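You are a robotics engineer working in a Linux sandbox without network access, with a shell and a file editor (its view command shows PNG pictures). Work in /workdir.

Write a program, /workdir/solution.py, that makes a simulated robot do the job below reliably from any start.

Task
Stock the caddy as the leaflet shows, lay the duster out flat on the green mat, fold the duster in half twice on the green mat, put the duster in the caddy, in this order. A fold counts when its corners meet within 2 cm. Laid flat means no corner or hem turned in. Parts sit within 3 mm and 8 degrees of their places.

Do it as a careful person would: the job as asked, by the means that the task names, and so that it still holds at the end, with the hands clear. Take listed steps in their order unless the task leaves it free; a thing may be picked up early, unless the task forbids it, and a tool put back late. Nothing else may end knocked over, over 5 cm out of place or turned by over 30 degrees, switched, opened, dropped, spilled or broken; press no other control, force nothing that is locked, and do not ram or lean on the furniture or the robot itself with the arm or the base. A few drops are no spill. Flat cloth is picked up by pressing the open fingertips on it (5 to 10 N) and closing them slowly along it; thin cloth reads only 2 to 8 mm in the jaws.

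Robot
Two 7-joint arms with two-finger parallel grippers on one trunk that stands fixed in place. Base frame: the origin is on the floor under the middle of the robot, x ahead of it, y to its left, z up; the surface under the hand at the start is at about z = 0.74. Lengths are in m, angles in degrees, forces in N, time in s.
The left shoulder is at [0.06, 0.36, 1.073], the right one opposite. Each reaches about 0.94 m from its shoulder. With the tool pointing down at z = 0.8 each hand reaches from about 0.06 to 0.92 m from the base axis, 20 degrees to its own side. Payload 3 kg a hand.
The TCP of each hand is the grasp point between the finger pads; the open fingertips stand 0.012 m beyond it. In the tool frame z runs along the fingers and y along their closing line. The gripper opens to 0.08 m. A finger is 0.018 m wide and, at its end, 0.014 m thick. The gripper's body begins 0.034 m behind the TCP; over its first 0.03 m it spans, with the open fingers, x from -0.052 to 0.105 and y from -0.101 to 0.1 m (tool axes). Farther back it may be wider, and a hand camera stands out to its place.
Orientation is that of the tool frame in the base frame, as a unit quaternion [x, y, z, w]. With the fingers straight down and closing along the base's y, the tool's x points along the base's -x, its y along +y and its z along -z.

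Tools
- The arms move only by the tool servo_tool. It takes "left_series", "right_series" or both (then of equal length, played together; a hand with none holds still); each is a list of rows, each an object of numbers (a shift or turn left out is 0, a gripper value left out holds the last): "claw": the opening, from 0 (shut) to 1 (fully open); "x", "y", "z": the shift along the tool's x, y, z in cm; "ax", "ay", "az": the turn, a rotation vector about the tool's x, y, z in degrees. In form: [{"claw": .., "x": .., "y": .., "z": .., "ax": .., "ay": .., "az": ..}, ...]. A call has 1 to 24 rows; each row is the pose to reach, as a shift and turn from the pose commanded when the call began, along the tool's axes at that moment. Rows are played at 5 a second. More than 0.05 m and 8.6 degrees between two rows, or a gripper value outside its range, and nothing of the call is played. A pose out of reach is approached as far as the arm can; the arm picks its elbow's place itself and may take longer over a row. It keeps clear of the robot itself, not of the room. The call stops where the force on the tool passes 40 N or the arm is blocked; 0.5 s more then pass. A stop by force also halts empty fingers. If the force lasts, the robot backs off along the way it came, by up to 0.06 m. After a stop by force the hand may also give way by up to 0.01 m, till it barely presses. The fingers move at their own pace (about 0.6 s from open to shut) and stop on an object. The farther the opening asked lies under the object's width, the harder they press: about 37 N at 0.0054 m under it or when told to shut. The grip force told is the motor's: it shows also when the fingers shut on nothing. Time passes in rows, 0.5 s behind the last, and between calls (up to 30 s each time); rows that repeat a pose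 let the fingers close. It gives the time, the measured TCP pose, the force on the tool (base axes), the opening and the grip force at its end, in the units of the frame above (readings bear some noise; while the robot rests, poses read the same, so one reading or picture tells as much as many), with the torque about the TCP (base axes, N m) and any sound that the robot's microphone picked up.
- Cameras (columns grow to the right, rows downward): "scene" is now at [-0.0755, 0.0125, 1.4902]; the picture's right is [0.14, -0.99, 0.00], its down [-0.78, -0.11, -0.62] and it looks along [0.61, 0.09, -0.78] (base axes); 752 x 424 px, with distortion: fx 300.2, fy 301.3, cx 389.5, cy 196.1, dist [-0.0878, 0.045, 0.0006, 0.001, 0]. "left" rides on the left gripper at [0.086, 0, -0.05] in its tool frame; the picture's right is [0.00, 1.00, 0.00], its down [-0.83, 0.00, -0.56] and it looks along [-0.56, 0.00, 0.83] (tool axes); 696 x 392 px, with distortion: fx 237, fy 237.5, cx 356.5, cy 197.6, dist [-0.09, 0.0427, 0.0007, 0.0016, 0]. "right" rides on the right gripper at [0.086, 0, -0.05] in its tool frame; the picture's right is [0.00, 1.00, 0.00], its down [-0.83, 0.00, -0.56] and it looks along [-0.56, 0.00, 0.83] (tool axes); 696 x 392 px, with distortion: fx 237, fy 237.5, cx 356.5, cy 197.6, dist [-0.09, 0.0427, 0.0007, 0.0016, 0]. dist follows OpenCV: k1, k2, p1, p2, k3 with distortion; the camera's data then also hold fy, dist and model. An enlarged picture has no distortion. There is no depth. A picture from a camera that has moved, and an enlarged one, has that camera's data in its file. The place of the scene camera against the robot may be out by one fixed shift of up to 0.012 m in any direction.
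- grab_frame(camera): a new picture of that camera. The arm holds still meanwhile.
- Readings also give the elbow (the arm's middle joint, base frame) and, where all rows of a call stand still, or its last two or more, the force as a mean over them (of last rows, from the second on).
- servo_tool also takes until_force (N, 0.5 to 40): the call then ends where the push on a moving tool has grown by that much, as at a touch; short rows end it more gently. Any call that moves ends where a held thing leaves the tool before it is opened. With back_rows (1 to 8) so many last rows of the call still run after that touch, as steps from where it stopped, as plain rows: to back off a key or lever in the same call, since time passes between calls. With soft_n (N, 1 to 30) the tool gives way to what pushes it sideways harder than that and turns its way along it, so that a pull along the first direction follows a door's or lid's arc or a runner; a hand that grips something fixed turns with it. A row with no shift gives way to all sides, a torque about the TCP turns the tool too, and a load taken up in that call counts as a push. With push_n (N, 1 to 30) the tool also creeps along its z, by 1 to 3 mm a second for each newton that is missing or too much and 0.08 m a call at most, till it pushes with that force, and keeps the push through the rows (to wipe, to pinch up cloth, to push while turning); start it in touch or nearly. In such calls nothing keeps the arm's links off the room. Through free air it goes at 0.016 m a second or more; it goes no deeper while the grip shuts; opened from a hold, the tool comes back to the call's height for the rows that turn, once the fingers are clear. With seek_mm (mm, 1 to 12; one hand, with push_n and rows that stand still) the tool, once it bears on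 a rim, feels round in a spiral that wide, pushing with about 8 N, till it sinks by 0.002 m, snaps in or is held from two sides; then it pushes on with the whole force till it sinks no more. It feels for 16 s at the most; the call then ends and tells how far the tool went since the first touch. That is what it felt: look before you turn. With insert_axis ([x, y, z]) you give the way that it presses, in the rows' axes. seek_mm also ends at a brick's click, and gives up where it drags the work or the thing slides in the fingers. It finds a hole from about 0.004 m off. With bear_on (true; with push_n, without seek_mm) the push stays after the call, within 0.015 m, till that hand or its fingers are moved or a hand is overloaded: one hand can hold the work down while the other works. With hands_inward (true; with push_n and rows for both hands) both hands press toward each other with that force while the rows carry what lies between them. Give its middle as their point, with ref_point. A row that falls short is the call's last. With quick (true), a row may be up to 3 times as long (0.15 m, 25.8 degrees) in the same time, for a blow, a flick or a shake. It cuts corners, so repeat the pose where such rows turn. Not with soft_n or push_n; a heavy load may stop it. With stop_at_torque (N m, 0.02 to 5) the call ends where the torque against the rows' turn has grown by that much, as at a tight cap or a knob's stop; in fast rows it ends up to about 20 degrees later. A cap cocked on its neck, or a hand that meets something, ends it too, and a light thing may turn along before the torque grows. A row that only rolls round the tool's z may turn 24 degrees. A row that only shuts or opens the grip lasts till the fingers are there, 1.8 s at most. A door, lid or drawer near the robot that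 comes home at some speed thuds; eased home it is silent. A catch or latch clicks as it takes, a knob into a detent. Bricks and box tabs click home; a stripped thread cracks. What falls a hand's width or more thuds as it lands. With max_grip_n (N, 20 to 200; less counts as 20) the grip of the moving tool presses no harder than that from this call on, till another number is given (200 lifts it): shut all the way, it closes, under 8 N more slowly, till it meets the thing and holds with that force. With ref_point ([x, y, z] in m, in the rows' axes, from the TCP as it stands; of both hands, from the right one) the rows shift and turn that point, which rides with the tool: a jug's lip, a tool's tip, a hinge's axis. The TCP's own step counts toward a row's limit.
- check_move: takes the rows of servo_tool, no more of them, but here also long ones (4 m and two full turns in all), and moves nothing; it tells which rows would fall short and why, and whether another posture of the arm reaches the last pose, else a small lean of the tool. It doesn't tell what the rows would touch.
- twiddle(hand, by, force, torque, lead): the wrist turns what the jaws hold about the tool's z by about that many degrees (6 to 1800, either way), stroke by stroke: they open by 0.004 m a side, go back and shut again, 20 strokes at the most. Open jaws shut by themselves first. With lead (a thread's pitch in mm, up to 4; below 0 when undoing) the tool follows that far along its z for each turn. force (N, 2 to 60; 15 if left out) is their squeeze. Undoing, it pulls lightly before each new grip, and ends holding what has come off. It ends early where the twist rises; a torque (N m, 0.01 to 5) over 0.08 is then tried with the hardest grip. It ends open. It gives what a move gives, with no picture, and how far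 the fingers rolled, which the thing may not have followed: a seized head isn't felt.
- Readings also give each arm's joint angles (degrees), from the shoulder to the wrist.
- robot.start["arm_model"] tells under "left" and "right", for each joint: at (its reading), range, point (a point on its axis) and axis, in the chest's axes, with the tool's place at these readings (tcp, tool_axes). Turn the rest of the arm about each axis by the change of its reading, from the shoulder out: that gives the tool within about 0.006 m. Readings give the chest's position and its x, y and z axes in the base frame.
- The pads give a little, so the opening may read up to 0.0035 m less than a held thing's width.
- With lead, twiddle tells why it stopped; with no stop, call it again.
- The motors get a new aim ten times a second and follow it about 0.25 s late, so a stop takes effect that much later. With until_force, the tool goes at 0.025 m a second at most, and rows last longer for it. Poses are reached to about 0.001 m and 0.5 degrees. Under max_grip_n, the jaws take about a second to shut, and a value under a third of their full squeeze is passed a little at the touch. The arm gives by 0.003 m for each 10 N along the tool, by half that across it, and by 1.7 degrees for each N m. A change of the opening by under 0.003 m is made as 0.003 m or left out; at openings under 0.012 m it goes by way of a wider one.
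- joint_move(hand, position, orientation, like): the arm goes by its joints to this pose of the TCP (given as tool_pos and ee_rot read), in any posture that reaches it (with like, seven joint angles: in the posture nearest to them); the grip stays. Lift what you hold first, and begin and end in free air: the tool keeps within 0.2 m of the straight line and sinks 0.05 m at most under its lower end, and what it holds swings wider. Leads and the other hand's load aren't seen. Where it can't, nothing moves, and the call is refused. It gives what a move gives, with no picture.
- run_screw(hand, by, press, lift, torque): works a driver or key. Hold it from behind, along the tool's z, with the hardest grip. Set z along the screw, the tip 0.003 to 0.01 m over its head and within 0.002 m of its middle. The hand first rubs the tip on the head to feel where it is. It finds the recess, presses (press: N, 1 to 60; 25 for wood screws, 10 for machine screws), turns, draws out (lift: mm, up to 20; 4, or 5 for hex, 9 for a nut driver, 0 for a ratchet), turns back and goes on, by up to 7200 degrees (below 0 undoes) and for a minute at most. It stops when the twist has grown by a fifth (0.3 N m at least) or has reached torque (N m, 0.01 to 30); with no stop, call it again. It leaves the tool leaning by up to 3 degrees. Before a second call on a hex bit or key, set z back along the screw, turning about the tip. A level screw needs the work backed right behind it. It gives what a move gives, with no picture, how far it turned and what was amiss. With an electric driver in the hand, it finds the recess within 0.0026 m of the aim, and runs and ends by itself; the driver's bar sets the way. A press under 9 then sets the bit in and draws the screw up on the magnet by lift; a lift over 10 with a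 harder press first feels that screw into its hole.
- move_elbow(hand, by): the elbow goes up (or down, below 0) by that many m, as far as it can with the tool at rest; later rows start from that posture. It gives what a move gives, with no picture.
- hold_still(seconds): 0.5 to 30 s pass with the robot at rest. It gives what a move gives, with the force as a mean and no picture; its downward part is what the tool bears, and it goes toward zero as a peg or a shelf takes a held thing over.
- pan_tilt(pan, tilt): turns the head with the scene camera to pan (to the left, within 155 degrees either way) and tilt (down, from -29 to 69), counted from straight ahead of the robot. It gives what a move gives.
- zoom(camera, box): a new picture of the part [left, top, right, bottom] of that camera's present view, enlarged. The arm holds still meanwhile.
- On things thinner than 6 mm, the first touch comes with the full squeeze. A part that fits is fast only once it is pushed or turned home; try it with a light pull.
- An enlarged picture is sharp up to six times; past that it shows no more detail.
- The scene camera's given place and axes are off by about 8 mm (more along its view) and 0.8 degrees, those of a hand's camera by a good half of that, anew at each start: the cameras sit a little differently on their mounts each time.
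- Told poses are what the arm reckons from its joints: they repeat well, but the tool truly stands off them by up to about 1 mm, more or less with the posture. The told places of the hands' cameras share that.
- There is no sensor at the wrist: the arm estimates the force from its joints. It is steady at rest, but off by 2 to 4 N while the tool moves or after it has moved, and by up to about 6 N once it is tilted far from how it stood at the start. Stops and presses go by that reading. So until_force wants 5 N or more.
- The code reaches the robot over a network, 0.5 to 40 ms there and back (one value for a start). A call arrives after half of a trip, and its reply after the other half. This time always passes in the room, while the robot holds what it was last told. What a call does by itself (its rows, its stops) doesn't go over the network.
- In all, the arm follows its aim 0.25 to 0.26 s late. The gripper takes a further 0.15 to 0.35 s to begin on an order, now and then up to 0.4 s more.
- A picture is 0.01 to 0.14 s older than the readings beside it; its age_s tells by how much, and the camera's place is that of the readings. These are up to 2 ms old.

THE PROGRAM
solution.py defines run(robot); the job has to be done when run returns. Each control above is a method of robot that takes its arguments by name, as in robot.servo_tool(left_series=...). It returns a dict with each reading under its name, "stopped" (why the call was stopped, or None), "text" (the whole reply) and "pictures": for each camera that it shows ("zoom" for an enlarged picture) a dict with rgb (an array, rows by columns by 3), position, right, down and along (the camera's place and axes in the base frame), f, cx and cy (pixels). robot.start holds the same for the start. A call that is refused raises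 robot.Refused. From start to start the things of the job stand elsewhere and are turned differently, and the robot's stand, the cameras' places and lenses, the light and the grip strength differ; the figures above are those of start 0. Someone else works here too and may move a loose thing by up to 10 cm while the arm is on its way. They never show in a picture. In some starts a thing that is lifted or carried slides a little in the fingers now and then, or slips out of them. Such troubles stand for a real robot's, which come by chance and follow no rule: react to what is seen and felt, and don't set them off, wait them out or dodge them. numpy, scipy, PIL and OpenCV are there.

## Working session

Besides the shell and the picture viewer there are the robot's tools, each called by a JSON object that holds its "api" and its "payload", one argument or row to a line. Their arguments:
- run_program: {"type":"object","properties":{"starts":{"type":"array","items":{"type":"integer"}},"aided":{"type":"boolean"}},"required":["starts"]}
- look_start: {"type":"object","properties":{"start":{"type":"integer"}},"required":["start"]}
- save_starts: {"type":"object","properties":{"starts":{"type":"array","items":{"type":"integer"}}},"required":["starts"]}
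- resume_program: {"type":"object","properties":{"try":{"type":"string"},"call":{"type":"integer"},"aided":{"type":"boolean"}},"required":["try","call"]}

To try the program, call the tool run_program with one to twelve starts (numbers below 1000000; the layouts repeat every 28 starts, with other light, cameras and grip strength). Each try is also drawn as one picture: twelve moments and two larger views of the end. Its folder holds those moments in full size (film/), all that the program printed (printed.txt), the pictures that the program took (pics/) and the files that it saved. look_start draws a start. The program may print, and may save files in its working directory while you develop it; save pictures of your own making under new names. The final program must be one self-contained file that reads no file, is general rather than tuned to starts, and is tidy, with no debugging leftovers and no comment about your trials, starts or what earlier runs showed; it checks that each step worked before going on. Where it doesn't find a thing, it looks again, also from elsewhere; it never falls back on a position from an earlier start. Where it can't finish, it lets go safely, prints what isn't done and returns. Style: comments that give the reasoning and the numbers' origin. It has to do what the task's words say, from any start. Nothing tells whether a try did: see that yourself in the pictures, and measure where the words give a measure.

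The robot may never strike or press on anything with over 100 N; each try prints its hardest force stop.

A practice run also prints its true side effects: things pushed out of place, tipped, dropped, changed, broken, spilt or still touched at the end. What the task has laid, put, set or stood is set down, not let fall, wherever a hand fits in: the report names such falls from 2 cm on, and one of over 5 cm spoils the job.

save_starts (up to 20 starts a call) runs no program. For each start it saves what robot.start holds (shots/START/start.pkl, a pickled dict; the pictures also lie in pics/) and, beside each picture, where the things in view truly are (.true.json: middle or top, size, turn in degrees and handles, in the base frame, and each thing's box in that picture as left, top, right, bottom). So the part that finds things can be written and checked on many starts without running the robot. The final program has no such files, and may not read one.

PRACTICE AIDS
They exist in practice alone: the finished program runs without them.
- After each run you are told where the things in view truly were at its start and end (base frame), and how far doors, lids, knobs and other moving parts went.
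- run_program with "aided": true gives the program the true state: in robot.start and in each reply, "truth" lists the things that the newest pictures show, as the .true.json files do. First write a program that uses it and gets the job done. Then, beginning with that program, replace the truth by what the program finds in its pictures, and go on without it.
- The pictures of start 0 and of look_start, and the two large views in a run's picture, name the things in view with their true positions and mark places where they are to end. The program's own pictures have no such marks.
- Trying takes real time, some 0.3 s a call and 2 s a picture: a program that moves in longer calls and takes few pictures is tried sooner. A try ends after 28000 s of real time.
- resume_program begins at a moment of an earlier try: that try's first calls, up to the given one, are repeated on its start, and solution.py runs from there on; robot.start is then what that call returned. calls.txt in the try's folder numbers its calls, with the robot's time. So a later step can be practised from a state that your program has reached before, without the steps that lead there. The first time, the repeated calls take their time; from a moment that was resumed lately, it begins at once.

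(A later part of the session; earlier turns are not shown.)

```bash
cd /workdir; for s in 12 13; do echo == $s; grep -v "^        truth" runs/035_start$s/log.txt | cut -c1-190 | grep -v pinch | head -70; done
```

```text
== 12
fine [0.4363 0.0182 0.74  ] 0.2234317426094913 [ 0.0059  0.0023 -0.0036  0.004   0.009  -0.0074]
leaflet [0.3263 0.282  0.1232]
second [ 0.0001  0.002   0.0007  0.0029 -0.0105  0.0053]
  53.7 call 31 LOOK area 0.290 mid [299. -50.] sides [198. 154.  96.  74.] short [75.  7. 71. 22.] real 93
        plan 1 span 0.000->0.000 KITE cost 0.0 (150, [0.0, 0.0], 0.0) cpu 1.6
  70.7 call 37 take True [('right', [223.0, -27.0], 'slide', 1.9)]
        let go  [('right', 1.9, [-130.0, 75.0, 21.0])]
  90.9 call 46 LOOK area 0.421 mid [22. 26.] sides [232. 173. 319.  16.] short [120. 117.  14.  18.] real 182
        plan 2 span 0.284->0.323 TRI cost 0.1 (60, [0.0, -0.02], 0.3) cpu 3.0
   call 53 servo_tool | stopped in row 4 (right hand): the force on the tool changed by as much as was asked; the commanded pose now lies on the row's line, as far along as t [('right', [164
 122.1 call 58 take True [('right', [158.0, 45.0], 'slide', 1.1), ('left', [-125.0, 70.0], 'slide', 2.2)]
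        let go span 0.309 [('right', 1.1, [178.0, -21.0, 21.0]), ('left', 2.2, [-90.0, 132.0, 20.0])]
 150.9 call 70 LOOK area 0.511 mid [15. 11.] sides [247.   9. 319. 241.] short [  3.  28. 206.   6.] real 332
        plan 2 span 0.205->0.323 SQUARE cost 0.2 (168, [0.0, 0.009], 1.5) cpu 4.8
 203.6 call 86 take True [('right', [-38.0, -70.0], 'slide', 1.6), ('left', [-85.0, 129.0], 'slide', 7.6)]
   call 89 servo_tool | stopped in row 9 (left hand): the force on the tool changed by as much as was asked; the commanded pose now lies on the row's line, as far along as th [('left', [195.
        let go span 0.219 [('right', 1.6, [-125.0, -76.0, 18.0]), ('left', 1.6, [-81.0, 138.0, 18.0])]
 233.5 call 99 LOOK area 0.815 mid [ 6. -2.] sides [251. 198. 251. 234.] short [ 9.  9. 41.  3.] real 577
PARAM {'z': 0.0175, 'stroke': 0.037, 'open': 0.03, 'hold': 0.02, 'inset': 0.016}
        plan 2 span 0.166->0.220 SQUARE cost 2.3 (168, [0.0, 0.009], 1.5) cpu 4.1
 274.7 call 110 take True [('right', [94.0, -102.0], 'slide', 8.9), ('left', [112.0, 63.0], 'slide', 7.3)]
   call 111 servo_tool | stopped in row 4 (right hand): the held thing left the tool; the commanded pose is now the measured one [('left', [116.0, 63.0, 65.0], [1.0, 2.0, -1.0]), ('right', [
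   call 112 servo_tool | stopped in row 13 (left hand): the force on the tool changed by as much as was asked; the commanded pose now lies on the row's line, as far along as t [('left', [124
        let go span 0.170 [('right', 2.7, [-119.0, -53.0, 20.0]), ('left', 2.4, [-85.0, 114.0, 19.0])]
 305.8 call 123 LOOK area 0.926 mid [-11.  25.] sides [256. 250. 240. 208.] short [ 2.  7. 14. 48.] real 745
PARAM {'z': 0.031, 'stroke': 0.015, 'open': 0.05, 'hold': 0.026, 'inset': 0.024}
        plan 2 span 0.202->0.204 SQUARE cost 4.7 (168, [0.0, 0.009], 1.5) cpu 4.2
   call 126 joint_move | refused: it found no way there; nothing moved []
   call 134 servo_tool | stopped in row 4 (left hand): the force on the tool changed by as much as was asked; the commanded pose now lies on the row's line, as far along as th [('left', [113
 343.6 call 136 take True [('right', [71.0, -76.0], 'slide', 2.2), ('left', [95.0, 125.0], 'slide', 1.9)]
        let go span 0.203 [('right', 2.2, [-124.0, -69.0, 30.0]), ('left', 1.9, [-80.0, 129.0, 30.0])]
 370.1 call 148 LOOK area 1.033 mid [-2.  4.] sides [251. 256. 247. 252.] short [ 6.  2.  2. 10.] real 856
PARAM {'z': 0.0175, 'stroke': 0.037, 'open': 0.03, 'hold': 0.02, 'inset': 0.024}
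        plan 2 span 0.208->0.204 SQUARE cost 7.0 (168, [0.0, 0.009], 1.5) cpu 4.5
 407.2 call 159 take True [('right', [80.0, -120.0], 'slide', 7.3), ('left', [123.0, 84.0], 'slide', 1.9)]
   call 160 servo_tool | stopped in row 4 (right hand): the held thing left the tool; the commanded pose is now the measured one [('left', [126.0, 84.0, 65.0], [2.0, 0.0, -2.0]), ('right', [
        let go span 0.203 [('right', 0.0, [-124.0, -67.0, 18.0]), ('left', 1.6, [-83.0, 132.0, 19.0])]
 452.4 call 174 LOOK area 0.516 mid [34. 85.] sides [219.  98. 261. 111.] short [105.  79.  16.   5.] real 1056
        plan 2 span 0.250->0.323 TRI cost 0.7 (60, [-0.02, -0.02], 0.3) cpu 2.4
   call 189 servo_tool | stopped in row 14 (left hand): the force on the tool passed its limit at 40 N (the readings are from after the stop); the commanded pose is now the me [('left', [-10
 507.8 call 190 take True [('right', [136.0, 59.0], 'slide', 2.2), ('left', [-100.0, 144.0], 'slide', 1.6)]
        let go span 0.309 [('right', 2.4, [157.0, -22.0, 21.0]), ('left', 1.6, [-110.0, 133.0, 20.0])]
 543.5 call 203 LOOK area 0.441 mid [20.  9.] sides [313.  44. 331.  10.] short [148. 120.  10.  11.] real 1247
        plan 2 span 0.195->0.323 SQUARE cost 1.5 (168, [0.0, 0.009], 1.5) cpu 4.2
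 584.0 call 216 take True [('right', [-27.0, -59.0], 'slide', 2.4), ('left', [-100.0, 122.0], 'slide', 1.6)]
   call 219 servo_tool | stopped in row 8 (right hand): the force on the tool changed by as much as was asked; the commanded pose now lies on the row's line, as far along as t [('left', [195
        let go span 0.218 [('right', 2.4, [-125.0, -76.0, 18.0]), ('left', 1.6, [-81.0, 138.0, 18.0])]
 615.0 call 227 LOOK area 0.437 mid [-69. -48.] sides [ 19. 348.   8. 343.] short [122.  11.   3. 140.] real 1400
        plan 2 span 0.309->0.323 TRI cost 0.3 (60, [-0.02, -0.02], 0.3) cpu 3.2
 650.6 call 239 take True [('right', [25.0, -171.0], 'slide', 0.8), ('left', [-96.0, 113.0], 'slide', 1.9)]
        let go span 0.310 [('right', 0.8, [158.0, -21.0, 21.0]), ('left', 2.2, [-110.0, 134.0, 21.0])]
 677.8 call 251 LOOK area 0.480 mid [-9. 36.] sides [ 10. 348.  12. 350.] short [158.   4.  18. 137.] real 1499
        plan 2 span 0.209->0.323 SQUARE cost 1.5 (192, [0.0, -0.009], 1.7) cpu 4.4
 713.0 call 262 take True [('right', [-57.0, -34.0], 'slide', 2.7), ('left', [149.0, -5.0], 'slide', 1.6)]
   call 265 servo_tool | stopped in row 5 (left hand): the force on the tool changed by as much as was asked; the commanded pose now lies on the row's line, as far along as th [('left', [149
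        let go span 0.218 [('right', 2.7, [-77.0, -138.0, 21.0]), ('left', 1.6, [-125.0, 75.0, 18.0])]
 742.2 call 274 LOOK area 0.463 mid [-51. -72.] sides [ 17. 337.   7. 339.] short [138.   9.  16. 138.] real 1623
        plan 2 span 0.300->0.323 TRI cost 3.4 (60, [0.0, -0.02], 0.3) cpu 2.6
 777.0 call 287 take True [('right', [87.0, -139.0], 'slide', 1.9), ('left', [-137.0, 60.0], 'slide', 1.6)]
        let go span 0.307 [('right', 1.9, [176.0, -21.0, 21.0]), ('left', 1.6, [-89.0, 133.0, 21.0])]
 806.7 call 299 LOOK area 0.458 mid [21. 16.] sides [ 50. 333. 171. 220.] short [125.   5.   1. 122.] real 1732
        plan 2 span 0.207->0.323 SQUARE cost 5.1 (168, [0.0, 0.009], 1.5) cpu 4.3
 855.5 call 315 take True [('right', [-30.0, -46.0], 'slide', 2.2), ('left', [176.0, -24.0], 'slide', 1.6)]
   call 318 servo_tool | stopped in row 6 (right hand): the force on the tool changed by as much as was asked; the commanded pose now lies on the row's line, as far along as t [('left', [194
        let go span 0.220 [('right', 2.2, [-125.0, -78.0, 17.0]), ('left', 1.6, [-80.0, 138.0, 18.0])]
 885.3 call 328 LOOK area 0.500 mid [-54. -35.] sides [  3. 354.   2. 355.] short [143.  18.  25. 138.] real 1869
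        plan 2 span 0.192->0.323 SQUARE cost 6.7 (258, [0.0, -0.009], 0.9) cpu 4.2
        let go span 0.192 [('left', 1.9, [-126.0, -76.0, 16.0]), ('right', 0.0, [49.0, -155.0, 16.0])]
   call 341 servo_tool | left hand out of reach, approached as far as the arm can: row 4 (row 4: the arm would meet the other arm; short by 0.011 m and 0.0 degrees) [('left', [-126.0, -76.0,
 925.9 call 341 take False [('left', [-126.0, -76.0], 'slide', 30.0), ('right', [49.0, -156.0], 'slide', 30.0)]
== 13
fine [0.437  0.1155 0.74  ] -0.0718569204384037 [ 0.0062 -0.0012 -0.0072 -0.0028 -0.0009 -0.0078]
leaflet [0.3348 0.29   0.1232]
second [ 0.0005 -0.0044 -0.0102  0.0022 -0.0024 -0.0082]
  54.4 call 31 LOOK area 0.285 mid [308. -57.] sides [188. 143. 118.  82.] short [64.  8. 47. 23.] real 75
        plan 1 span 0.000->0.000 KITE cost 0.4 (210, [0.0, -0.02], 0.2) cpu 1.9
   call 32 servo_tool | stopped in row 8 (right hand): the force on the tool passed its limit at 40 N (the readings are from after the stop); the commanded pose is now the me [('right', [365
   call 33 servo_tool | stopped in row 5 (right hand): the force on the tool passed its limit at 46 N (the readings are from after the stop); the commanded pose is now the me [('left', [-78.
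  83.2 call 41 take True [('left', [236.0, -94.0], 'slide', 1.5)]
        let go  [('left', 1.4, [-129.0, -95.0, 21.0])]
 104.5 call 51 LOOK area 0.451 mid [  7. -60.] sides [119. 176. 202. 201.] short [ 26. 115.   3.  35.] real 240
        plan 2 span 0.242->0.323 TRI cost 6.1 (60, [0.02, -0.02], 2.2) cpu 3.3
   call 56 servo_tool | left hand out of reach, approached as far as the arm can: row 21 (row 21: the arm would meet the other arm; short by 0.009 m and 2.0 degrees) [('left', [46.0, 43.0, 1
   call 57 servo_tool | left hand out of reach, approached as far as the arm can: row 1 (row 1: the arm would meet the other arm; short by 0.011 m and 2.0 degrees) [('left', [43.0, 41.0, 186
   call 58 servo_tool | left hand out of reach, approached as far as the arm can: row 1 (row 1: the arm would meet the other arm; short by 0.014 m and 3.0 degrees) [('left', [43.0, 41.0, 185
   call 60 servo_tool | left hand out of reach, approached as far as the arm can: row 1 (row 1: the arm would meet the other arm; short by 0.014 m and 2.0 degrees) [('left', [43.0, 41.0, 185
   call 61 servo_tool | left hand out of reach, approached as far as the arm can: row 1 (row 1: the arm would meet the other arm; short by 0.014 m and 2.0 degrees) [('left', [43.0, 41.0, 185
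   call 62 servo_tool | left hand out of reach, approached as far as the arm can: row 1 (row 1: the arm would meet the other arm; short by 0.014 m and 2.0 degrees) [('left', [43.0, 41.0, 185
   call 64 servo_tool | left hand out of reach, approached as far as the arm can: row 1 (row 1: the arm would meet the other arm; short by 0.01 m and 2.0 degrees) [('left', [42.0, 40.0, 185.
 138.0 call 64 take False [('right', [131.0, -68.0], 'slide', 30.8), ('left', [-109.0, -91.0], 'slide', 30.5)]
 145.4 call 68 LOOK area 0.450 mid [  5. -58.] sides [119. 176. 203. 200.] short [ 25. 116.   3.  34.] real 300
        plan 2 span 0.236->0.323 TRI cost 5.6 (45, [-0.02, -0.04], 4.0) cpu 2.2
 177.9 call 81 take True [('right', [-109.0, -105.0], 'slide', 2.1), ('left', [124.0, -67.0], 'slide', 2.1)]
   call 84 servo_tool | stopped in row 15 (left hand): the force on the tool changed by as much as was asked; the commanded pose now lies on the row's line, as far along as t [('left', [-233
        let go span 0.297 [('right', 2.1, [146.0, -84.0, 20.0]), ('left', 2.1, [-63.0, 127.0, 20.0])]
 212.9 call 94 LOOK area 0.631 mid [ 26. -22.] sides [232.  72. 268. 242.] short [ 16.  20. 159.  11.] real 503
        plan 2 span 0.201->0.323 SQUARE cost 1.6 (180, [0.027, 0.009], 0.8) cpu 4.9
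   call 106 servo_tool | stopped in row 6 (left hand): the force on the tool passed its limit at 40 N (the readings are from after the stop); the commanded pose is now the mea [('left', [-30
 252.5 call 107 take True [('right', [-62.0, -85.0], 'slide', 1.8), ('left', [-29.0, 114.0], 'slide', 2.2)]
   call 110 servo_tool | stopped in row 7 (left hand): the force on the tool changed by as much as was asked; the commanded pose now lies on the row's line, as far along as th [('left', [202
        let go span 0.219 [('right', 1.8, [-79.0, -101.0, 19.0]), ('left', 2.2, [-78.0, 118.0, 18.0])]
 282.7 call 120 LOOK area 0.991 mid [24.  0.] sides [244. 234. 246. 235.] short [ 8. 16.  6. 14.] real 643
PARAM {'z': 0.04, 'stroke': 0.015, 'open': 0.05, 'hold': 0.02, 'inset': 0.016}
        plan 2 span 0.202->0.220 SQUARE cost 2.6 (168, [0.0, 0.0], 0.2) cpu 4.2
 324.8 call 133 take True [('right', [128.0, -94.0], 'slide', 1.7), ('left', [128.0, 108.0], 'slide', 1.1)]
   call 135 servo_tool | stopped in row 5 (left hand): the force on the tool changed by as much as was asked; the commanded pose now lies on the row's line, as far along as th [('left', [194
        let go span 0.213 [('right', 1.7, [-124.0, -82.0, 40.0]), ('left', 1.0, [-80.0, 127.0, 41.0])]
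 353.7 call 145 LOOK area 1.023 mid [  4. -10.] sides [252. 236. 246. 252.] short [ 4.  9. 13.  6.] real 752
PARAM {'z': 0.04, 'stroke': 0.015, 'open': 0.05, 'hold': 0.026, 'inset': 0.024}
        plan 2 span 0.187->0.204 SQUARE cost 8.7 (168, [0.0, 0.0], 0.2) cpu 4.6
        plan 2 span 0.219->0.220 SQUARE cost 1.8 (180, [0.027, 0.009], 0.8) cpu 4.6
   call 148 servo_tool | stopped in row 21 (right hand): the force on the tool passed its limit at 40 N (the readings are from after the stop); the commanded pose is now the m [('right', [36
   call 149 servo_tool | stopped in row 2 (right hand): the force on the tool passed its limit at 40 N (the readings are from after the stop); the commanded pose is now the me [('right', [36
   call 150 servo_tool | stopped in row 2 (right hand): the force on the tool passed its limit at 40 N (the readings are from after the stop); the commanded pose is now the me [('right', [36
 421.1 call 164 take True [('right', [135.0, 68.0], 'slide', 2.0), ('left', [-80.0, 115.0], 'slide', 5.9)]
        let go span 0.220 [('right', 2.0, [-78.0, -102.0, 18.0]), ('left', 2.0, [-77.0, 118.0, 17.0])]
 445.8 call 175 LOOK area 0.980 mid [28.  3.] sides [237. 250. 242. 242.] short [13.  8.  3.  4.] real 928
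PARAM {'z': 0.024, 'stroke': 0.02, 'open': 0.04, 'hold': 0.02, 'inset': 0.016}
        plan 2 span 0.218->0.220 SQUARE cost 2.5 (168, [0.0, 0.0], 0.2) cpu 4.6
 483.3 call 185 take True [('right', [130.0, -105.0], 'slide', 1.8), ('left', [129.0, 113.0], 'slide', 7.7)]
   call 186 servo_tool | stopped in row 5 (left hand): the held thing left the tool; the commanded pose is now the measured one [('left', [133.0, 111.0, 80.0], [2.0, 1.0, 1.0]), ('right', [1
        let go span 0.217 [('right', 1.7, [-125.0, -83.0, 24.0]), ('left', 0.0, [-80.0, 129.0, 24.0])]
 527.5 call 200 LOOK area 0.372 mid [ -1. -94.] sides [173. 139. 242. 115.] short [82. 21.  9.  5.] real 1126
        plan 2 span 0.215->0.323 SQUARE cost 1.8 (180, [0.027, 0.009], 0.8) cpu 4.4
   call 209 servo_tool | stopped in row 4 (left hand): the force on the tool changed by as much as was asked; the commanded pose now lies on the row's line, as far along as th [('left', [-13
        let go span 0.215 [('right', 2.4, [86.0, -91.0, 16.0]), ('left', 0.0, [-123.0, -41.0, 21.0])]
 564.0 call 214 take False [('right', [86.0, -91.0], 'slide', 30.4), ('left', [-123.0, -41.0], 'slide', 30.0)]
 574.6 call 219 LOOK area 0.366 mid [  3. -92.] sides [246. 132. 252.  38.] short [68.  3.  4. 34.] real 1223
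        plan 2 span 0.211->0.323 SQUARE cost 1.6 (180, [0.027, 0.009], 0.8) cpu 4.2
   call 225 servo_tool | left hand out of reach, approached as far as the arm can: row 21 (row 21: the arm would meet the other arm; short by 0.027 m and 1.0 degrees) [('left', [11.0, 68.0, 
   call 226 servo_tool | left hand out of reach, approached as far as the arm can: row 1 (row 1: the arm would meet the other arm; short by 0.018 m and 1.0 degrees) [('left', [11.0, 68.0, 17
   call 227 servo_tool | left hand out of reach, approached as far as the arm can: row 1 (row 1: the arm would meet the other arm; short by 0.018 m and 1.0 degrees) [('left', [11.0, 68.0, 17
   call 229 servo_tool | left hand out of reach, approached as far as the arm can: row 1 (row 1: the arm would meet the other arm; short by 0.016 m and 1.0 degrees) [('left', [10.0, 68.0, 17
   call 230 servo_tool | left hand out of reach, approached as far as the arm can: row 1 (row 1: the arm would meet the other arm; short by 0.017 m and 1.0 degrees) [('left', [10.0, 68.0, 17
   call 231 servo_tool | left hand out of reach, approached as far as the arm can: row 1 (row 1: the arm would meet the other arm; short by 0.017 m and 1.0 degrees) [('left', [10.0, 68.0, 17
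   call 232 servo_tool | left hand out of reach, approached as far as the arm can: row 1 (row 1: the arm would meet the other arm; short by 0.012 m and 0.0 degrees) [('left', [10.0, 68.0, 17
 608.1 call 232 take False [('right', [94.0, -56.0], 'slide', 36.4), ('left', [-117.0, -47.0], 'slide', 36.5)]
 620.7 call 238 LOOK area 0.367 mid [  3. -92.] sides [248. 131. 252.  38.] short [68.  2.  4. 34.] real 1270
        plan 2 span 0.229->0.323 TRI cost 11.0 (75, [0.04, -0.02], 1.3) cpu 2.4
        plan 2 span 0.225->0.323 SQUARE cost 9.3 (168, [0.0, 0.0], 0.2) cpu 4.0
        plan 2 span 0.215->0.323 SQUARE cost 1.7 (180, [0.027, 0.009], 0.8) cpu 3.8
```

```bash
cd /workdir; grep -h "left the tool" runs/03[2-5]_start*/log.txt | cut -c1-200; echo; for f in runs/035_start*/log.txt; do grep -B4 "left the tool" $f | grep "take True" | cut -c1-160; done; grep -h "pinch .* True" runs/035_start*/log.txt | awk '{print int($5)}' | sort -n | uniq -c
```

```text
   call 49 servo_tool | stopped in row 10 (right hand): the held thing left the tool; the commanded pose is now the measured one [('right', [74.0, -152.0, 16.0], [0.0, -1.0, 3.0])]
   call 131 servo_tool | stopped in row 4 (left hand): the held thing left the tool; the commanded pose is now the measured one [('left', [104.0, 114.0, 53.0], [0.0, 1.0, -2.0]), ('right', [57.0, -100
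   call 119 servo_tool | stopped in row 10 (left hand): the held thing left the tool; the commanded pose is now the measured one [('left', [113.0, 89.0, 15.0], [0.0, -0.0, -1.0])]
   call 308 servo_tool | stopped in row 10 (right hand): the held thing left the tool; the commanded pose is now the measured one [('right', [-122.0, -79.0, 15.0], [-1.0, -2.0, 2.0])]
   call 96 servo_tool | stopped in row 11 (left hand): the held thing left the tool; the commanded pose is now the measured one [('left', [3.0, 95.0, 199.0], [2.0, 0.0, 1.0]), ('right', [162.0, -33.0,
   call 111 servo_tool | stopped in row 4 (right hand): the held thing left the tool; the commanded pose is now the measured one [('left', [116.0, 63.0, 65.0], [1.0, 2.0, -1.0]), ('right', [98.0, -103
   call 160 servo_tool | stopped in row 4 (right hand): the held thing left the tool; the commanded pose is now the measured one [('left', [126.0, 84.0, 65.0], [2.0, 0.0, -2.0]), ('right', [83.0, -121
   call 186 servo_tool | stopped in row 5 (left hand): the held thing left the tool; the commanded pose is now the measured one [('left', [133.0, 111.0, 80.0], [2.0, 1.0, 1.0]), ('right', [131.0, -108
   call 275 servo_tool | stopped in row 5 (left hand): the held thing left the tool; the commanded pose is now the measured one [('left', [-55.0, 120.0, 86.0], [-1.0, -1.0, -1.0]), ('right', [31.0, -2
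   call 328 servo_tool | stopped in row 10 (left hand): the held thing left the tool; the commanded pose is now the measured one [('left', [-103.0, 120.0, 15.0], [1.0, -0.0, 3.0])]
   call 230 servo_tool | stopped in row 10 (left hand): the held thing left the tool; the commanded pose is now the measured one [('left', [116.0, 80.0, 15.0], [1.0, -2.0, 1.0])]
   call 221 servo_tool | stopped in row 4 (left hand): the held thing left the tool; the commanded pose is now the measured one [('left', [12.0, 41.0, 62.0], [-1.0, -1.0, -1.0]), ('right', [-117.0, -8
   call 215 servo_tool | stopped in row 10 (right hand): the held thing left the tool; the commanded pose is now the measured one [('right', [83.0, -111.0, 16.0], [0.0, -1.0, 1.0])]
   call 110 servo_tool | stopped in row 10 (left hand): the held thing left the tool; the commanded pose is now the measured one [('left', [127.0, 111.0, 15.0], [-1.0, -1.0, 2.0])]
   call 155 servo_tool | stopped in row 10 (left hand): the held thing left the tool; the commanded pose is now the measured one [('left', [118.0, 78.0, 16.0], [2.0, 0.0, 1.0])]
   call 36 servo_tool | stopped in row 10 (right hand): the held thing left the tool; the commanded pose is now the measured one [('right', [196.0, 2.0, 15.0], [-1.0, 2.0, 4.0])]
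   call 228 servo_tool | stopped in row 10 (left hand): the held thing left the tool; the commanded pose is now the measured one [('left', [119.0, 73.0, 16.0], [-1.0, -1.0, 2.0])]
   call 321 servo_tool | stopped in row 10 (right hand): the held thing left the tool; the commanded pose is now the measured one [('right', [73.0, -111.0, 15.0], [-0.0, 2.0, 2.0])]

 323.4 call 130 take True [('right', [54.0, -98.0], 'slide', 1.6), ('left', [100.0, 115.0], 'slide', 7.1)]
 208.5 call 95 take True [('right', [129.0, 14.0], 'slide', 2.0), ('left', [-74.0, 69.0], 'slide', 1.3)]
 274.7 call 110 take True [('right', [94.0, -102.0], 'slide', 8.9), ('left', [112.0, 63.0], 'slide', 7.3)]
 407.2 call 159 take True [('right', [80.0, -120.0], 'slide', 7.3), ('left', [123.0, 84.0], 'slide', 1.9)]
 483.3 call 185 take True [('right', [130.0, -105.0], 'slide', 1.8), ('left', [129.0, 113.0], 'slide', 7.7)]
 736.0 call 274 take True [('right', [19.0, -17.0], 'slide', 7.6), ('left', [-73.0, 121.0], 'slide', 8.5)]
 568.7 call 220 take True [('right', [-129.0, -81.0], 'slide', 1.7), ('left', [4.0, 39.0], 'slide', 6.5)]
      2 0
    159 1
     75 2
      3 3
      3 4
      5 5
      4 6
     18 7
      4 8
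```

```bash
cd /workdir; grep -h "passed its limit" runs/03[4-5]_start*/log.txt | sed 's/(the readings.*now the me//' | cut -c1-260; grep -n "^ *3[1-4] \|^3[1-4]" runs/035_start13/calls.txt | cut -c1-300
```

```text
   call 305 servo_tool | stopped in row 14 (left hand): the force on the tool passed its limit at 40 N  [('left', [-84.0, 134.0, 16.0], [0.0, -1.0, -0.0])]
   call 31 servo_tool | stopped in row 8 (right hand): the force on the tool passed its limit at 40 N  [('right', [363.0, -304.0, 338.0], [1.0, -1.0, 0.0])]
   call 32 servo_tool | stopped in row 5 (right hand): the force on the tool passed its limit at 40 N  [('left', [-75.0, 802.0, 334.0], [1.0, 0.0, 0.0]), ('right', [364.0, -316.0, 344.0], [-0.0, -0.0, 1.0])]
   call 33 servo_tool | stopped in row 3 (right hand): the force on the tool passed its limit at 40 N  [('right', [365.0, -353.0, 343.0], [-5.0, -2.0, 2.0])]
   call 34 servo_tool | stopped in row 5 (right hand): the force on the tool passed its limit at 48 N  [('left', [-84.0, 827.0, 347.0], [2.0, 1.0, -1.0]), ('right', [366.0, -366.0, 346.0], [-0.0, 1.0, -1.0])]
   call 189 servo_tool | stopped in row 14 (left hand): the force on the tool passed its limit at 40 N  [('left', [-100.0, 144.0, 15.0], [0.0, 3.0, 9.0])]
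   call 32 servo_tool | stopped in row 8 (right hand): the force on the tool passed its limit at 40 N  [('right', [365.0, -324.0, 337.0], [2.0, 0.0, -0.0])]
   call 33 servo_tool | stopped in row 5 (right hand): the force on the tool passed its limit at 46 N  [('left', [-78.0, 807.0, 335.0], [-2.0, 1.0, -0.0]), ('right', [365.0, -338.0, 342.0], [2.0, -2.0, 0.0])]
   call 106 servo_tool | stopped in row 6 (left hand): the force on the tool passed its limit at 40 N a [('left', [-30.0, 114.0, 15.0], [-1.0, -1.0, 5.0])]
   call 148 servo_tool | stopped in row 21 (right hand): the force on the tool passed its limit at 40 N (the readings are from after the stop); the commanded pose is now the m [('right', [361.0, -431.0, 310.0], [1.0, 0.0, 1.0])]
   call 149 servo_tool | stopped in row 2 (right hand): the force on the tool passed its limit at 40 N  [('right', [362.0, -425.0, 309.0], [1.0, 2.0, -0.0])]
   call 150 servo_tool | stopped in row 2 (right hand): the force on the tool passed its limit at 40 N  [('right', [361.0, -413.0, 308.0], [0.0, 1.0, 0.0])]
   call 264 servo_tool | stopped in row 1 (left hand): the force on the tool passed its limit at 40 N a [('right', [81.0, -132.0, 18.0], [0.0, -1.0, 1.0])]
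   call 55 servo_tool | stopped in row 14 (left hand): the force on the tool passed its limit at 40 N  [('left', [-126.0, 71.0, 16.0], [-1.0, 1.0, 0.0])]
   call 160 servo_tool | stopped in row 2 (right hand): the force on the tool passed its limit at 40 N  [('right', [-115.0, -99.0, 16.0], [-1.0, 2.0, 0.0])]
31:31 54.5 s zoom
32:32 58.9 s servo_tool
33:33 60.3 s servo_tool
34:34 65.3 s servo_tool
310:310 860.6 s servo_tool
311:311 863.1 s joint_move
312:312 866.2 s servo_tool
313:313 866.2 s grab_frame
314:314 866.3 s zoom
315:315 876.2 s servo_tool
316:316 878.5 s servo_tool
317:317 883.9 s servo_tool
318:318 885.0 s servo_tool
319:319 887.0 s joint_move
320:320 891.9 s servo_tool
321:321 892.7 s joint_move
322:322 894.2 s servo_tool
323:323 895.3 s servo_tool
324:324 896.6 s servo_tool
325:325 901.1 s servo_tool
326:326 902.2 s servo_tool
327:327 903.5 s servo_tool
328:328 907.1 s servo_tool
329:329 908.6 s servo_tool
330:330 914.0 s servo_tool
331:331 914.9 s servo_tool
332:332 919.0 s servo_tool
333:333 924.3 s servo_tool
334:334 925.0 s servo_tool
335:335 926.7 s servo_tool
336:336 928.2 s servo_tool
337:337 929.8 s servo_tool
338:338 934.8 s servo_tool
339:339 937.6 s servo_tool
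340:340 937.6 s grab_frame
341:341 937.6 s zoom
```

View /workdir/runs/035_start13/film.png

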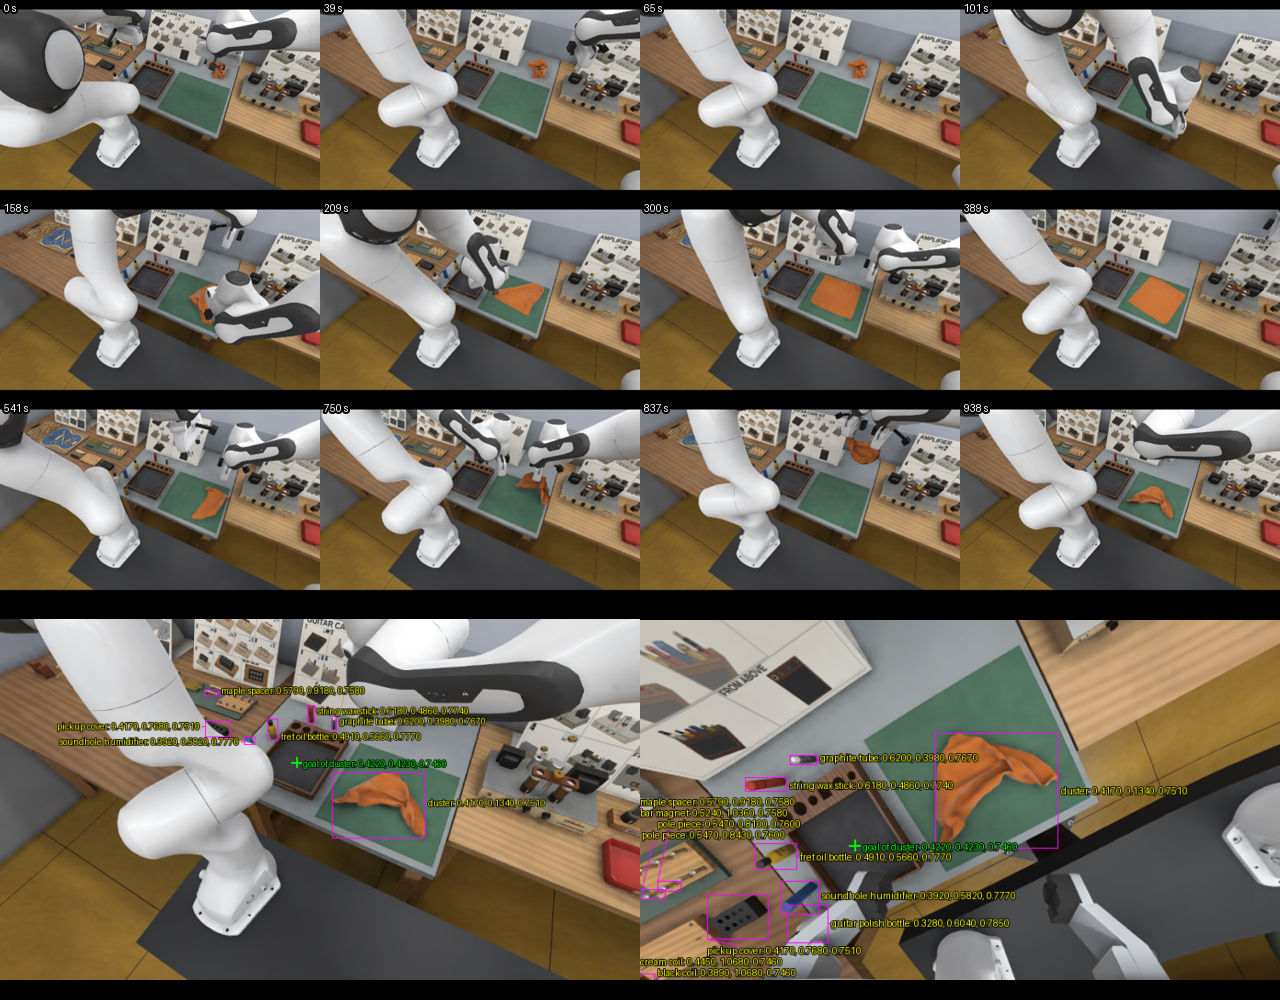

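```bash
cd /workdir; python3 - <<'E'
import json,glob,collections
R=[json.loads(l) for f in glob.glob('runs/035_start*/res.jsonl') for l in open(f)]
c=collections.defaultdict(lambda:[0,0,0])
for r in R:
    k=(r['hold'],r['inset'])
    if r.get('miss'): c[k][2]+=1; continue
    for w in r['w']: c[k][0]+=1; c[k][1]+= w>0.004
for k in sorted(c): print(k,'grips, jams, missed lays',c[k])
E
cat src/45_caddy.py | head -80
```

```text
(0.02, 0.016) grips, jams, missed lays [28, 7, 4]
(0.02, 0.024) grips, jams, missed lays [30, 4, 2]
(0.026, 0.016) grips, jams, missed lays [32, 1, 1]
(0.026, 0.024) grips, jams, missed lays [54, 7, 1]

# ------------------------------------------------------------------------ caddy and leaflet

class Caddy:
    """Where the caddy stands. Its own x runs from the tray to the row of holes."""

    TRAY_MIDDLE, TRAY_HALF = np.array([-0.025, 0.0]), np.array([0.097, 0.099])

    def __init__(self, middle, turn):
        self.middle, self.turn = np.array(middle, float), turn

    def place(self, local, z):
        local = np.asarray(local)
        xy = self.middle + local @ spin(self.turn)[:2, :2].T
        return np.concatenate([xy, np.full(local.shape[:-1] + (1,), z)], -1)

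    def hole(self, part):
        return self.place([HOLE_ROW, part.hole], RIM)

    def solids(self):
        """The rack with the holes, and the tray's three other walls."""
        pieces = {"rack": ([HOLE_ROW, 0], [0.028, CADDY_HALF[1]]), "near wall": ([0.003 - CADDY_HALF[0], 0], [0.003, CADDY_HALF[1]]),
                  "left wall": ([0, CADDY_HALF[1] - 0.003], [CADDY_HALF[0], 0.003]),
                  "right wall": ([0, 0.003 - CADDY_HALF[1]], [CADDY_HALF[0], 0.003])}
        return {name: Solid(self.place(middle, RIM / 2), at(half, RIM / 2), spin(self.turn)) for name, (middle, half) in pieces.items()}

    def local(self, points):
        return (np.asarray(points)[..., :2] - self.middle) @ spin(self.turn)[:2, :2]

    def in_tray(self, points, margin=0.0):
        return (np.abs(self.local(points) - self.TRAY_MIDDLE) < self.TRAY_HALF - margin).all(-1)

    def walls(self, points, margin=0.0):
        """Which of the places are on the wood round the tray."""
        return (np.abs(self.local(points)) < CADDY_HALF + margin).all(-1) & ~self.in_tray(points, margin)

    def floor(self, points):
        """The height at which a thing would rest at each of these places."""
        on_mat = (np.abs(np.asarray(points)[..., :2]) < MAT_HALF).all(-1)
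        return np.select([self.in_tray(points), self.walls(points), on_mat], [FELT, RIM, MAT_TOP], 0.0)

    @classmethod
    def pattern(cls, local):
        """1 where the top of the caddy is wood, 0 in the tray, in the holes and around it."""
        wood = (np.abs(local) < CADDY_HALF).all(-1) & ~(np.abs(local - cls.TRAY_MIDDLE) < cls.TRAY_HALF).all(-1)
        for part in PARTS:
            wood &= np.linalg.norm(local - [HOLE_ROW, part.hole], axis=-1) > girth(part) + PLAY
        return wood.astype(np.float32)


def woodness(rgb):
    """High on the caddy's lit top; low in its holes, on felt, table and mat."""
    return np.clip(rgb[..., 0] - np.maximum(rgb[..., 2], 0.8 * rgb[..., 1]), 0, 45)


def caddy_in(views):
    """The caddy's rough place, by matching the pattern of its top; None if it isn't in view."""
    step = 0.003
    grid = level_grid([0.03, 0.25], [0.33, 0.42], RIM, step)
    total, count = np.zeros((2,) + grid.shape[:2], np.float32)
    for view in views:
        rgb, seen = view.colours(grid)
        total += np.minimum(woodness(rgb) / 20, 1) * seen
        count += seen
    image = total / np.maximum(count, 1)
    local = level_grid([0, 0], 0.15, 0, step)[..., :2]
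    best = 0.45, None
    for turn in np.arange(-40, 41, 2.0):
        pattern = Caddy.pattern(local @ spin(turn)[:2, :2])
        match = cv2.matchTemplate(image, pattern, cv2.TM_CCOEFF) / (pattern.var() * pattern.size)
        i, j = np.unravel_index(np.argmax(match), match.shape)
        if match[i, j] > best[0]:
            best = match[i, j], Caddy(grid[i + len(local) // 2, j + len(local) // 2, :2], turn)
    return best[1]


def refine_caddy(caddy, view, empty, hidden=None):
    """The caddy's exact place from the rims of its empty holes and the edges of the rack round
    them; None if these aren't where `caddy` has them. `hidden` tells which points are covered."""
    local, outward = [], []
```

```bash
cd /workdir; cat src/55_stock.py
```

```text
# ------------------------------------------------------------------------ stocking the caddy

class Stocking:
    """Puts the parts in their holes one after the other, and keeps track of where they all are."""

    FIELD = np.array([0.04, 0.37]), np.array([0.24, 0.19])   # middle and half size of the caddy's part of the table
    SURE = 0.3                                               # the least score of find_part that is believed
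    CARRY = 0.1                                              # m/s: slow enough for a part that slips to land on its foot

    def __init__(self, rig, hand):
        self.rig, self.hand = rig, hand
        self.caddy, self.places, self.seated, self.views = None, {}, [], []

    def run(self):
        self.survey()
        for _ in range(30):
            if not self.empty():
                return
            part = self.empty()[0]
            if part.name not in self.places:
                self.search(part)
            placed = self.approach(self.places[part.name])
            if placed is None:
                done = False
            elif not placed.upright():
                done = self.stand_up(placed)
            elif placed.sunk > 0.01 and length(placed.foot[:2] - self.caddy.hole(part)[:2]) < 0.004:
                done = self.check_seat(part)
            else:
                done = self.take(placed) and self.insert(part) and self.check_seat(part)
            if not done:
                self.survey()
        raise Unfinished("the %s won't go into its hole" % self.empty()[0].name)

    # What is where.

    def empty(self):
        return [part for part in PARTS if part not in self.seated]

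    def note(self, placed):
        self.places[placed.part.name] = placed
        self.rig.solids.update(placed.solids())

    def forget(self, part):
        self.places.pop(part.name, None)
        for i in range(len(part.sections)):
            self.rig.solids.pop((part.name, i), None)

    def others(self, part):
        return [placed for placed in self.places.values() if placed.part != part]

    def set_caddy(self, caddy):
        self.caddy = caddy
        self.rig.solids.update(caddy.solids())
        for part in self.seated:
            self.note(Placed(part, at(caddy.hole(part), FELT), spin(caddy.turn), RIM - FELT))

    def look_over(self, middle, half):
        """Wide and enlarged views of a field from three sides, since parts hide each other."""
        wide, enlarged = [], []
        corners = [at(middle + half * [x, y], z) for x in (-1, 1) for y in (-1, 1) for z in (0, 0.09)]
        for side in (-90, 180, 90):
            wide.append(look_from(self.rig, [self.hand], at(middle, 0.02), 0.42, side + np.arange(-30, 31, 15), (0, 10), FULL_OPENING))
            enlarged.append(self.rig.zoom(wide[-1], corners))
        return wide, enlarged

    def best_place(self, part, views, middle, half):
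        """Upright if it is plainly seen so; else upright or fallen, whichever fits better."""
        placed = find_part(part, views, self.caddy, middle, half, self.others(part))
        if placed.score < 0.6:
            fallen = find_part(part, views, self.caddy, middle, half, self.others(part), fallen=True)
            placed = fallen if fallen.score > 1.15 * placed.score else placed
        return placed if placed.score > self.SURE else None

    def survey(self):
        rig = self.rig
        wide, self.views = self.look_over(self.FIELD[0], self.FIELD[1] - 0.03)
        rig.solids["leaflet"] = leaflet_in(wide) or rig.solids["leaflet"]
        self.set_caddy(locate_caddy(rig, self.hand, wide, self.empty()))
        for part in self.empty():
            self.forget(part)
        for part in self.empty():
            placed = self.best_place(part, self.views, *self.FIELD)
            if placed:
                self.note(placed)
        rig.solids.pop("unseen", None)

    def search(self, part):
        """Look for a part that the survey has missed: again, and then wherever it may have rolled."""
        for middle in ([-0.08, 0.4], [0.16, 0.38], [0, 0.02], [0, 0.62], [0.28, 0.05]):
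            middle, half = np.array(middle), np.array([0.2, 0.18])
            self.views = self.look_over(middle, half - 0.03)[1]
            placed = self.best_place(part, self.views, middle, half)
            if placed:
                return self.note(placed)
        raise Unfinished("the %s can't be found" % part.name)

    # Taking a part.

    @staticmethod
    def gape(part, room=0.007):
        return 2 * (girth(part) + room)

    def plan(self, placed):
        """The tool's axes for taking an upright part and for putting it in, with a posture for each."""
        rig, part, best = self.rig, placed.part, None
        own = [(part.name, i) for i in range(len(part.sections))]
        grip, seat = placed.point(part.grip), at(self.caddy.hole(part), FELT + part.grip)
        takes = heading(placed.axes[:, 0]) + np.arange(0, 360, 90 if part.square else 15)
        # The camera goes on the side of the empty holes, from where it sees into the hole.
        puts = self.caddy.turn + np.arange(-180, 1, 90 if part.square else 15)
        for lean in (0, -10, 10, -18, 18):
            take, q_take = rig.weigh(self.hand, [[(grip + rise * UP, downward(side, lean)) for rise in (0.07, 0.015, 0)] for side in takes],
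                                     self.gape(part), own + list(self.caddy.solids()))
            put, q_put = rig.weigh(self.hand, [[(seat + rise * UP, downward(side, lean)) for rise in (0.05, 0.015, 0)] for side in puts],
                                   self.gape(part, 0.004), own + list(self.caddy.solids()))
            cost = take[:, None] + put + 0.2 * np.abs(q_take[:, None, 0, 6] - q_put[:, 0, 6]) + 0.04 * abs(lean)
            cost += 20 * ((take[:, None] > 10) + (put > 10))
            i, j = np.unravel_index(np.argmin(cost), cost.shape)
            if best is None or cost[i, j] < best[0]:
                best = cost[i, j], (downward(takes[i], lean), q_take[i, 0]), (downward(puts[j], lean), q_put[j, 0])
        return best[1:]

    def approach(self, placed):
        """Measure the part from just above it. It may have been moved meanwhile, and so may its
        neighbours; then the hand goes on to where it is now. None if it isn't to be seen there."""
        rig, part = self.rig, placed.part
        for _ in range(4):
            if placed.upright():
                (R, posture), _ = self.grips = self.plan(placed)
                rig.travel(self.hand, (placed.point(stature(part)) - 0.05 * R[:, 2], R), posture, opening=self.gape(part))
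                view = rig.look(self.hand)
            else:
                view = look_from(rig, [self.hand], placed.point(stature(part) / 2), 0.2, opening=FULL_OPENING)
            seen = self.best_place(part, [rig.zoom(view, placed.hull(0.02))], placed.point(stature(part) / 2)[:2], np.full(2, 0.03))
            if seen is None or seen.score < 0.45 or seen.upright() != placed.upright():
                seen = self.best_place(part, [view], placed.foot[:2], np.full(2, 0.12))
            if seen is None:
                return None
            self.note(seen)
            settled = length(seen.foot - placed.foot) < 0.008 and seen.upright() == placed.upright()
            for neighbour in self.empty()[1:]:
                near = find_part(neighbour, [view], self.caddy, seen.foot[:2], np.full(2, 0.07), self.others(neighbour))
                known = self.places.get(neighbour.name)
                if near.score > 0.55 and (known is None or length(near.foot - known.foot) > 0.012):
                    self.note(near)
                    settled = False
            placed = seen
            if settled:
                return placed
        return None

    def holds(self, part):
        """The pads give by up to 3.5 mm, and the thinnest place that is gripped is a cap."""
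        return 2 * part.sections[-1][2] - 0.0045 < self.rig.opening(self.hand) < 2 * girth(part) + 0.003

    def grasp(self, placed, pose):
        """Close the fingers on the part at this pose, lift it clear of the caddy and keep hold of it."""
        rig, hand, part = self.rig, self.hand, placed.part
        above = at(pose[0], max(pose[0][2] + 0.03, placed.hull()[:, 2].max() + TIP + 0.012))
        if rig.glide({hand: [(above, pose[1])]}, 0.15, self.gape(part)) or rig.glide({hand: [pose]}, 0.025, ease=1, until_force=12):
            return self.let_go(part)
        rig.set_opening([hand], 0, 6)
        if not self.holds(part):
            return self.let_go(part)
        self.forget(part)
        p, R = rig.pose(hand)
        # The fingers centre the part between them.
        self.held = Placed(part, placed.foot + R[:, 1] * (R[:, 1] @ (p - placed.foot)), placed.axes).moved((p, R), (np.zeros(3), np.eye(3)))
        rig.loads[hand] = self.held.hull()
        rig.glide({hand: [(p + (max(placed.sunk, 0) + 0.03) * UP, R)]}, self.CARRY)
        return self.holds(part) or self.let_go(part)

    def take(self, placed):
        R = self.grips[0][0]
        if placed.part.square:
            R = spin(wrap(heading(placed.axes[:, 0]) - heading(R[:, 0]), 90)) @ R
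        return self.grasp(placed, (placed.point(placed.part.grip), R))

    def let_go(self, part, room=0.004):
        """Open a little, so as not to touch the neighbours, and rise. Always False."""
        rig, hand = self.rig, self.hand
        rig.set_opening([hand], max(self.gape(part, room), rig.opening(hand)), 5)
        rig.loads[hand] = np.zeros((0, 3))
        p, R = rig.pose(hand)
        rig.glide({hand: [(at(p, max(p[2] + 0.02, 0.14)), R)]}, 0.15)
        return False

    # Putting it in.

    def in_hand(self):
        return self.held.moved((np.zeros(3), np.eye(3)), self.rig.pose(self.hand))

    def tool_for(self, foot):
        """The tool's pose at which the held part stands upright with its foot there."""
        held, (p, R) = self.in_hand(), self.rig.pose(self.hand)
        turn = Rotation.align_vectors([UP], [held.axes[:, 2]])[0].as_matrix()
        if held.part.square:
            turn = spin(wrap(self.caddy.turn - heading(turn @ held.axes[:, 0]), 90)) @ turn
        return foot + turn @ (p - held.foot), turn @ R

    def measure(self, part, doubt):
        """Find the held part and its hole in one picture, so that the camera's errors cancel."""
        rig, hand = self.rig, self.hand
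        expected, hole = self.in_hand(), self.caddy.hole(part)
        wide = rig.look(hand)
        view = rig.zoom(wide, np.r_[expected.hull(0.01), hole + 0.04 * level_grid([0, 0], 1, 0, 1).reshape(-1, 3)])
        opening, view.opening = view.opening, FULL_OPENING   # the part hides the fingers, not they the part
        held = find_in_hand(expected, view, rig.pose(hand)[1], doubt)
        self.held = held.moved(rig.pose(hand), (np.zeros(3), np.eye(3)))
        rig.loads[hand], view.opening = self.held.hull(), opening
        caddy = refine_caddy(self.caddy, view, self.empty(), lambda points: held.covers(view, points))
        if caddy:
            self.set_caddy(caddy)
        return caddy is not None

    def insert(self, part):
        rig, hand = self.rig, self.hand
        for _ in range(3):
            R, posture = self.grips[1]
            rig.travel(hand, (self.caddy.hole(part) + 0.022 * UP - R @ self.held.foot, R), posture, speed=self.CARRY)
            if not self.holds(part):
                return self.let_go(part)
            if self.measure(part, 0.002):
                break
            # The caddy isn't where it stood: find it again, and plan anew for that place.
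            self.set_caddy(locate_caddy(rig, hand, [], self.empty()))
            self.grips = self.grips[0], self.replan(part)
        # Errors lie mostly along the camera's line of sight, so later tries are staggered that way.
        for k, nudge in enumerate((0, 0, 0.0012, -0.0012, 0.0024, -0.0024)):
            rig.glide({hand: [self.tool_for(self.caddy.hole(part) + 0.007 * UP)]}, 0.05)
            if not self.holds(part):
                return self.let_go(part)
            self.measure(part, 0.001)
            foot = self.caddy.hole(part) + nudge * at(unit(rig.pose(hand)[1][:2, 0]), 0)
            rig.glide({hand: [self.tool_for(foot + 0.003 * UP)]}, 0.05, ease=1, rest=1)
            rig.glide({hand: [self.tool_for(at(foot, FELT - 0.003))]}, 0.012, ease=1, until_force=6)
            if not self.holds(part):
                return self.let_go(part)
            depth = RIM - self.in_hand().foot[2]
            if depth > 0.019:
                self.let_go(part)
                return True
            if depth < 0.005:
                # It stands on the rim, which tells how high its foot is in the hand.
                self.held.foot += rig.pose(hand)[1].T @ (0.7 * depth * UP)
            p, R = rig.pose(hand)
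            rig.glide({hand: [(p + (depth + 0.004) * UP, R)]}, 0.05)
        self.put_down(part)
        return False

    def replan(self, part):
        """The tool's axes and posture for putting the held part into its hole, at the lean it has."""
        lean = math.degrees(math.asin(self.held.axes[0, 2]))
        turns = [downward(side, lean) for side in self.caddy.turn + np.arange(-180, 1, 90 if part.square else 15)]
        seat = at(self.caddy.hole(part), FELT + part.grip)
        cost, q = self.rig.weigh(self.hand, [[(seat + rise * UP, R) for rise in (0.05, 0)] for R in turns], self.gape(part, 0.004),
                                 list(self.caddy.solids()))
        return turns[np.argmin(cost)], q[np.argmin(cost), 0]

    def check_seat(self, part):
        """See that the part stands in its hole, all the way down."""
        rig = self.rig
        expected = Placed(part, at(self.caddy.hole(part), FELT), spin(self.caddy.turn), RIM - FELT)
        view = rig.zoom(rig.look(self.hand), expected.hull(0.01))
        fitted = fit_part(expected, [view], np.diag([0.002, 0.002, 0.002, 0, 0, 0])[:3])
        if fitted.score < 0.5 or length(fitted.foot - expected.foot) > 0.005:
            return False
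        self.seated.append(part)
        self.set_caddy(self.caddy)
        return True

    # A part that has fallen over or is held badly is stood on the mat, and taken anew from there.

    def put_down(self, part):
        rig, hand = self.rig, self.hand
        foot = np.array([-0.05, 0.08, MAT_TOP])
        p, R = self.tool_for(foot)
        rig.travel(hand, (p + 0.03 * UP, R), speed=self.CARRY)
        self.set_on_foot(part, foot)

    def set_on_foot(self, part, foot):
        """Lower the held part till it touches, open, and draw the fingers back along themselves."""
        rig, hand = self.rig, self.hand
        if not self.holds(part):
            return self.let_go(part)
        rig.glide({hand: [self.tool_for(foot + 0.012 * UP)]}, 0.05)
        rig.glide({hand: [self.tool_for(foot - 0.008 * UP)]}, 0.012, ease=1, until_force=5)
        self.note(Placed(part, at(self.in_hand().foot, foot[2]), spin(heading(rig.pose(hand)[1][:, 1]))))
        rig.set_opening([hand], self.gape(part, 0.015), 5)
        rig.loads[hand] = np.zeros((0, 3))
        p, R = rig.pose(hand)
        back = p - 0.05 * R[:, 2]
        rig.glide({hand: [(back, R), (at(back, 0.18), R), (at(back, 0.2), downward(heading(R[:, 1]) + 90))]}, 0.15)
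        return True

    def stand_up(self, placed):
        """Take a fallen part from above with the camera at its top end, and tip the hand up by a
        quarter turn, till it points nearly level and the part is upright."""
        rig, hand, part = self.rig, self.hand, placed.part
        own = [(part.name, i) for i in range(len(part.sections))]
        side, floor = heading(placed.axes[:, 2]), placed.foot[2] - girth(part)
        options = [(height, lean) for height in (0.8, 0.65, 0.95) for lean in (-15, -22, -8)]
        poses = []
        for height, lean in options:
            p, R = placed.point(height * part.sections[0][1]), downward(side, lean)
            poses.append((at(p, max(p[2], floor + 0.0165)), R))
        cost, q = rig.weigh(hand, [[(p + 0.06 * UP, R), (p, R)] for p, R in poses], self.gape(part, 0.005), own)
        best = np.argmin(cost + 0.2 * np.arange(len(cost)))
        (height, lean), pose = options[best], poses[best]
        rig.travel(hand, (pose[0] + 0.06 * UP, pose[1]), q[best, 0], opening=self.gape(part))
        if not self.grasp(placed, pose):
            return False
        spots = list(itertools.product((-0.09, 0, 0.09), (0.08, -0.02), range(0, 360, 20)))
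        paths = [[(np.array([x, y, 0.13]), downward(side, lean + turn)) for turn in (0, 30, 60, 90)]
                 + [(np.array([x, y, MAT_TOP + height * part.sections[0][1]]), downward(side, lean + 90))] for x, y, side in spots]
        cost, q = rig.weigh(hand, paths, self.gape(part, 0.015))
        arm = rig.arms[hand]
        cost += 300 * np.maximum(0, 0.015 - (arm.balls(q[:, -1])[:, 8:, 2] - arm.RADII[8:]).min(1))
        best = np.argmin(cost + rig.effort(hand, q[:, 0]))
        rig.travel(hand, paths[best][0], q[best, 0], speed=self.CARRY)
        if self.holds(part):
            rig.glide({hand: paths[best][1:-1]}, self.CARRY)
        return self.set_on_foot(part, at(spots[best], MAT_TOP))
```

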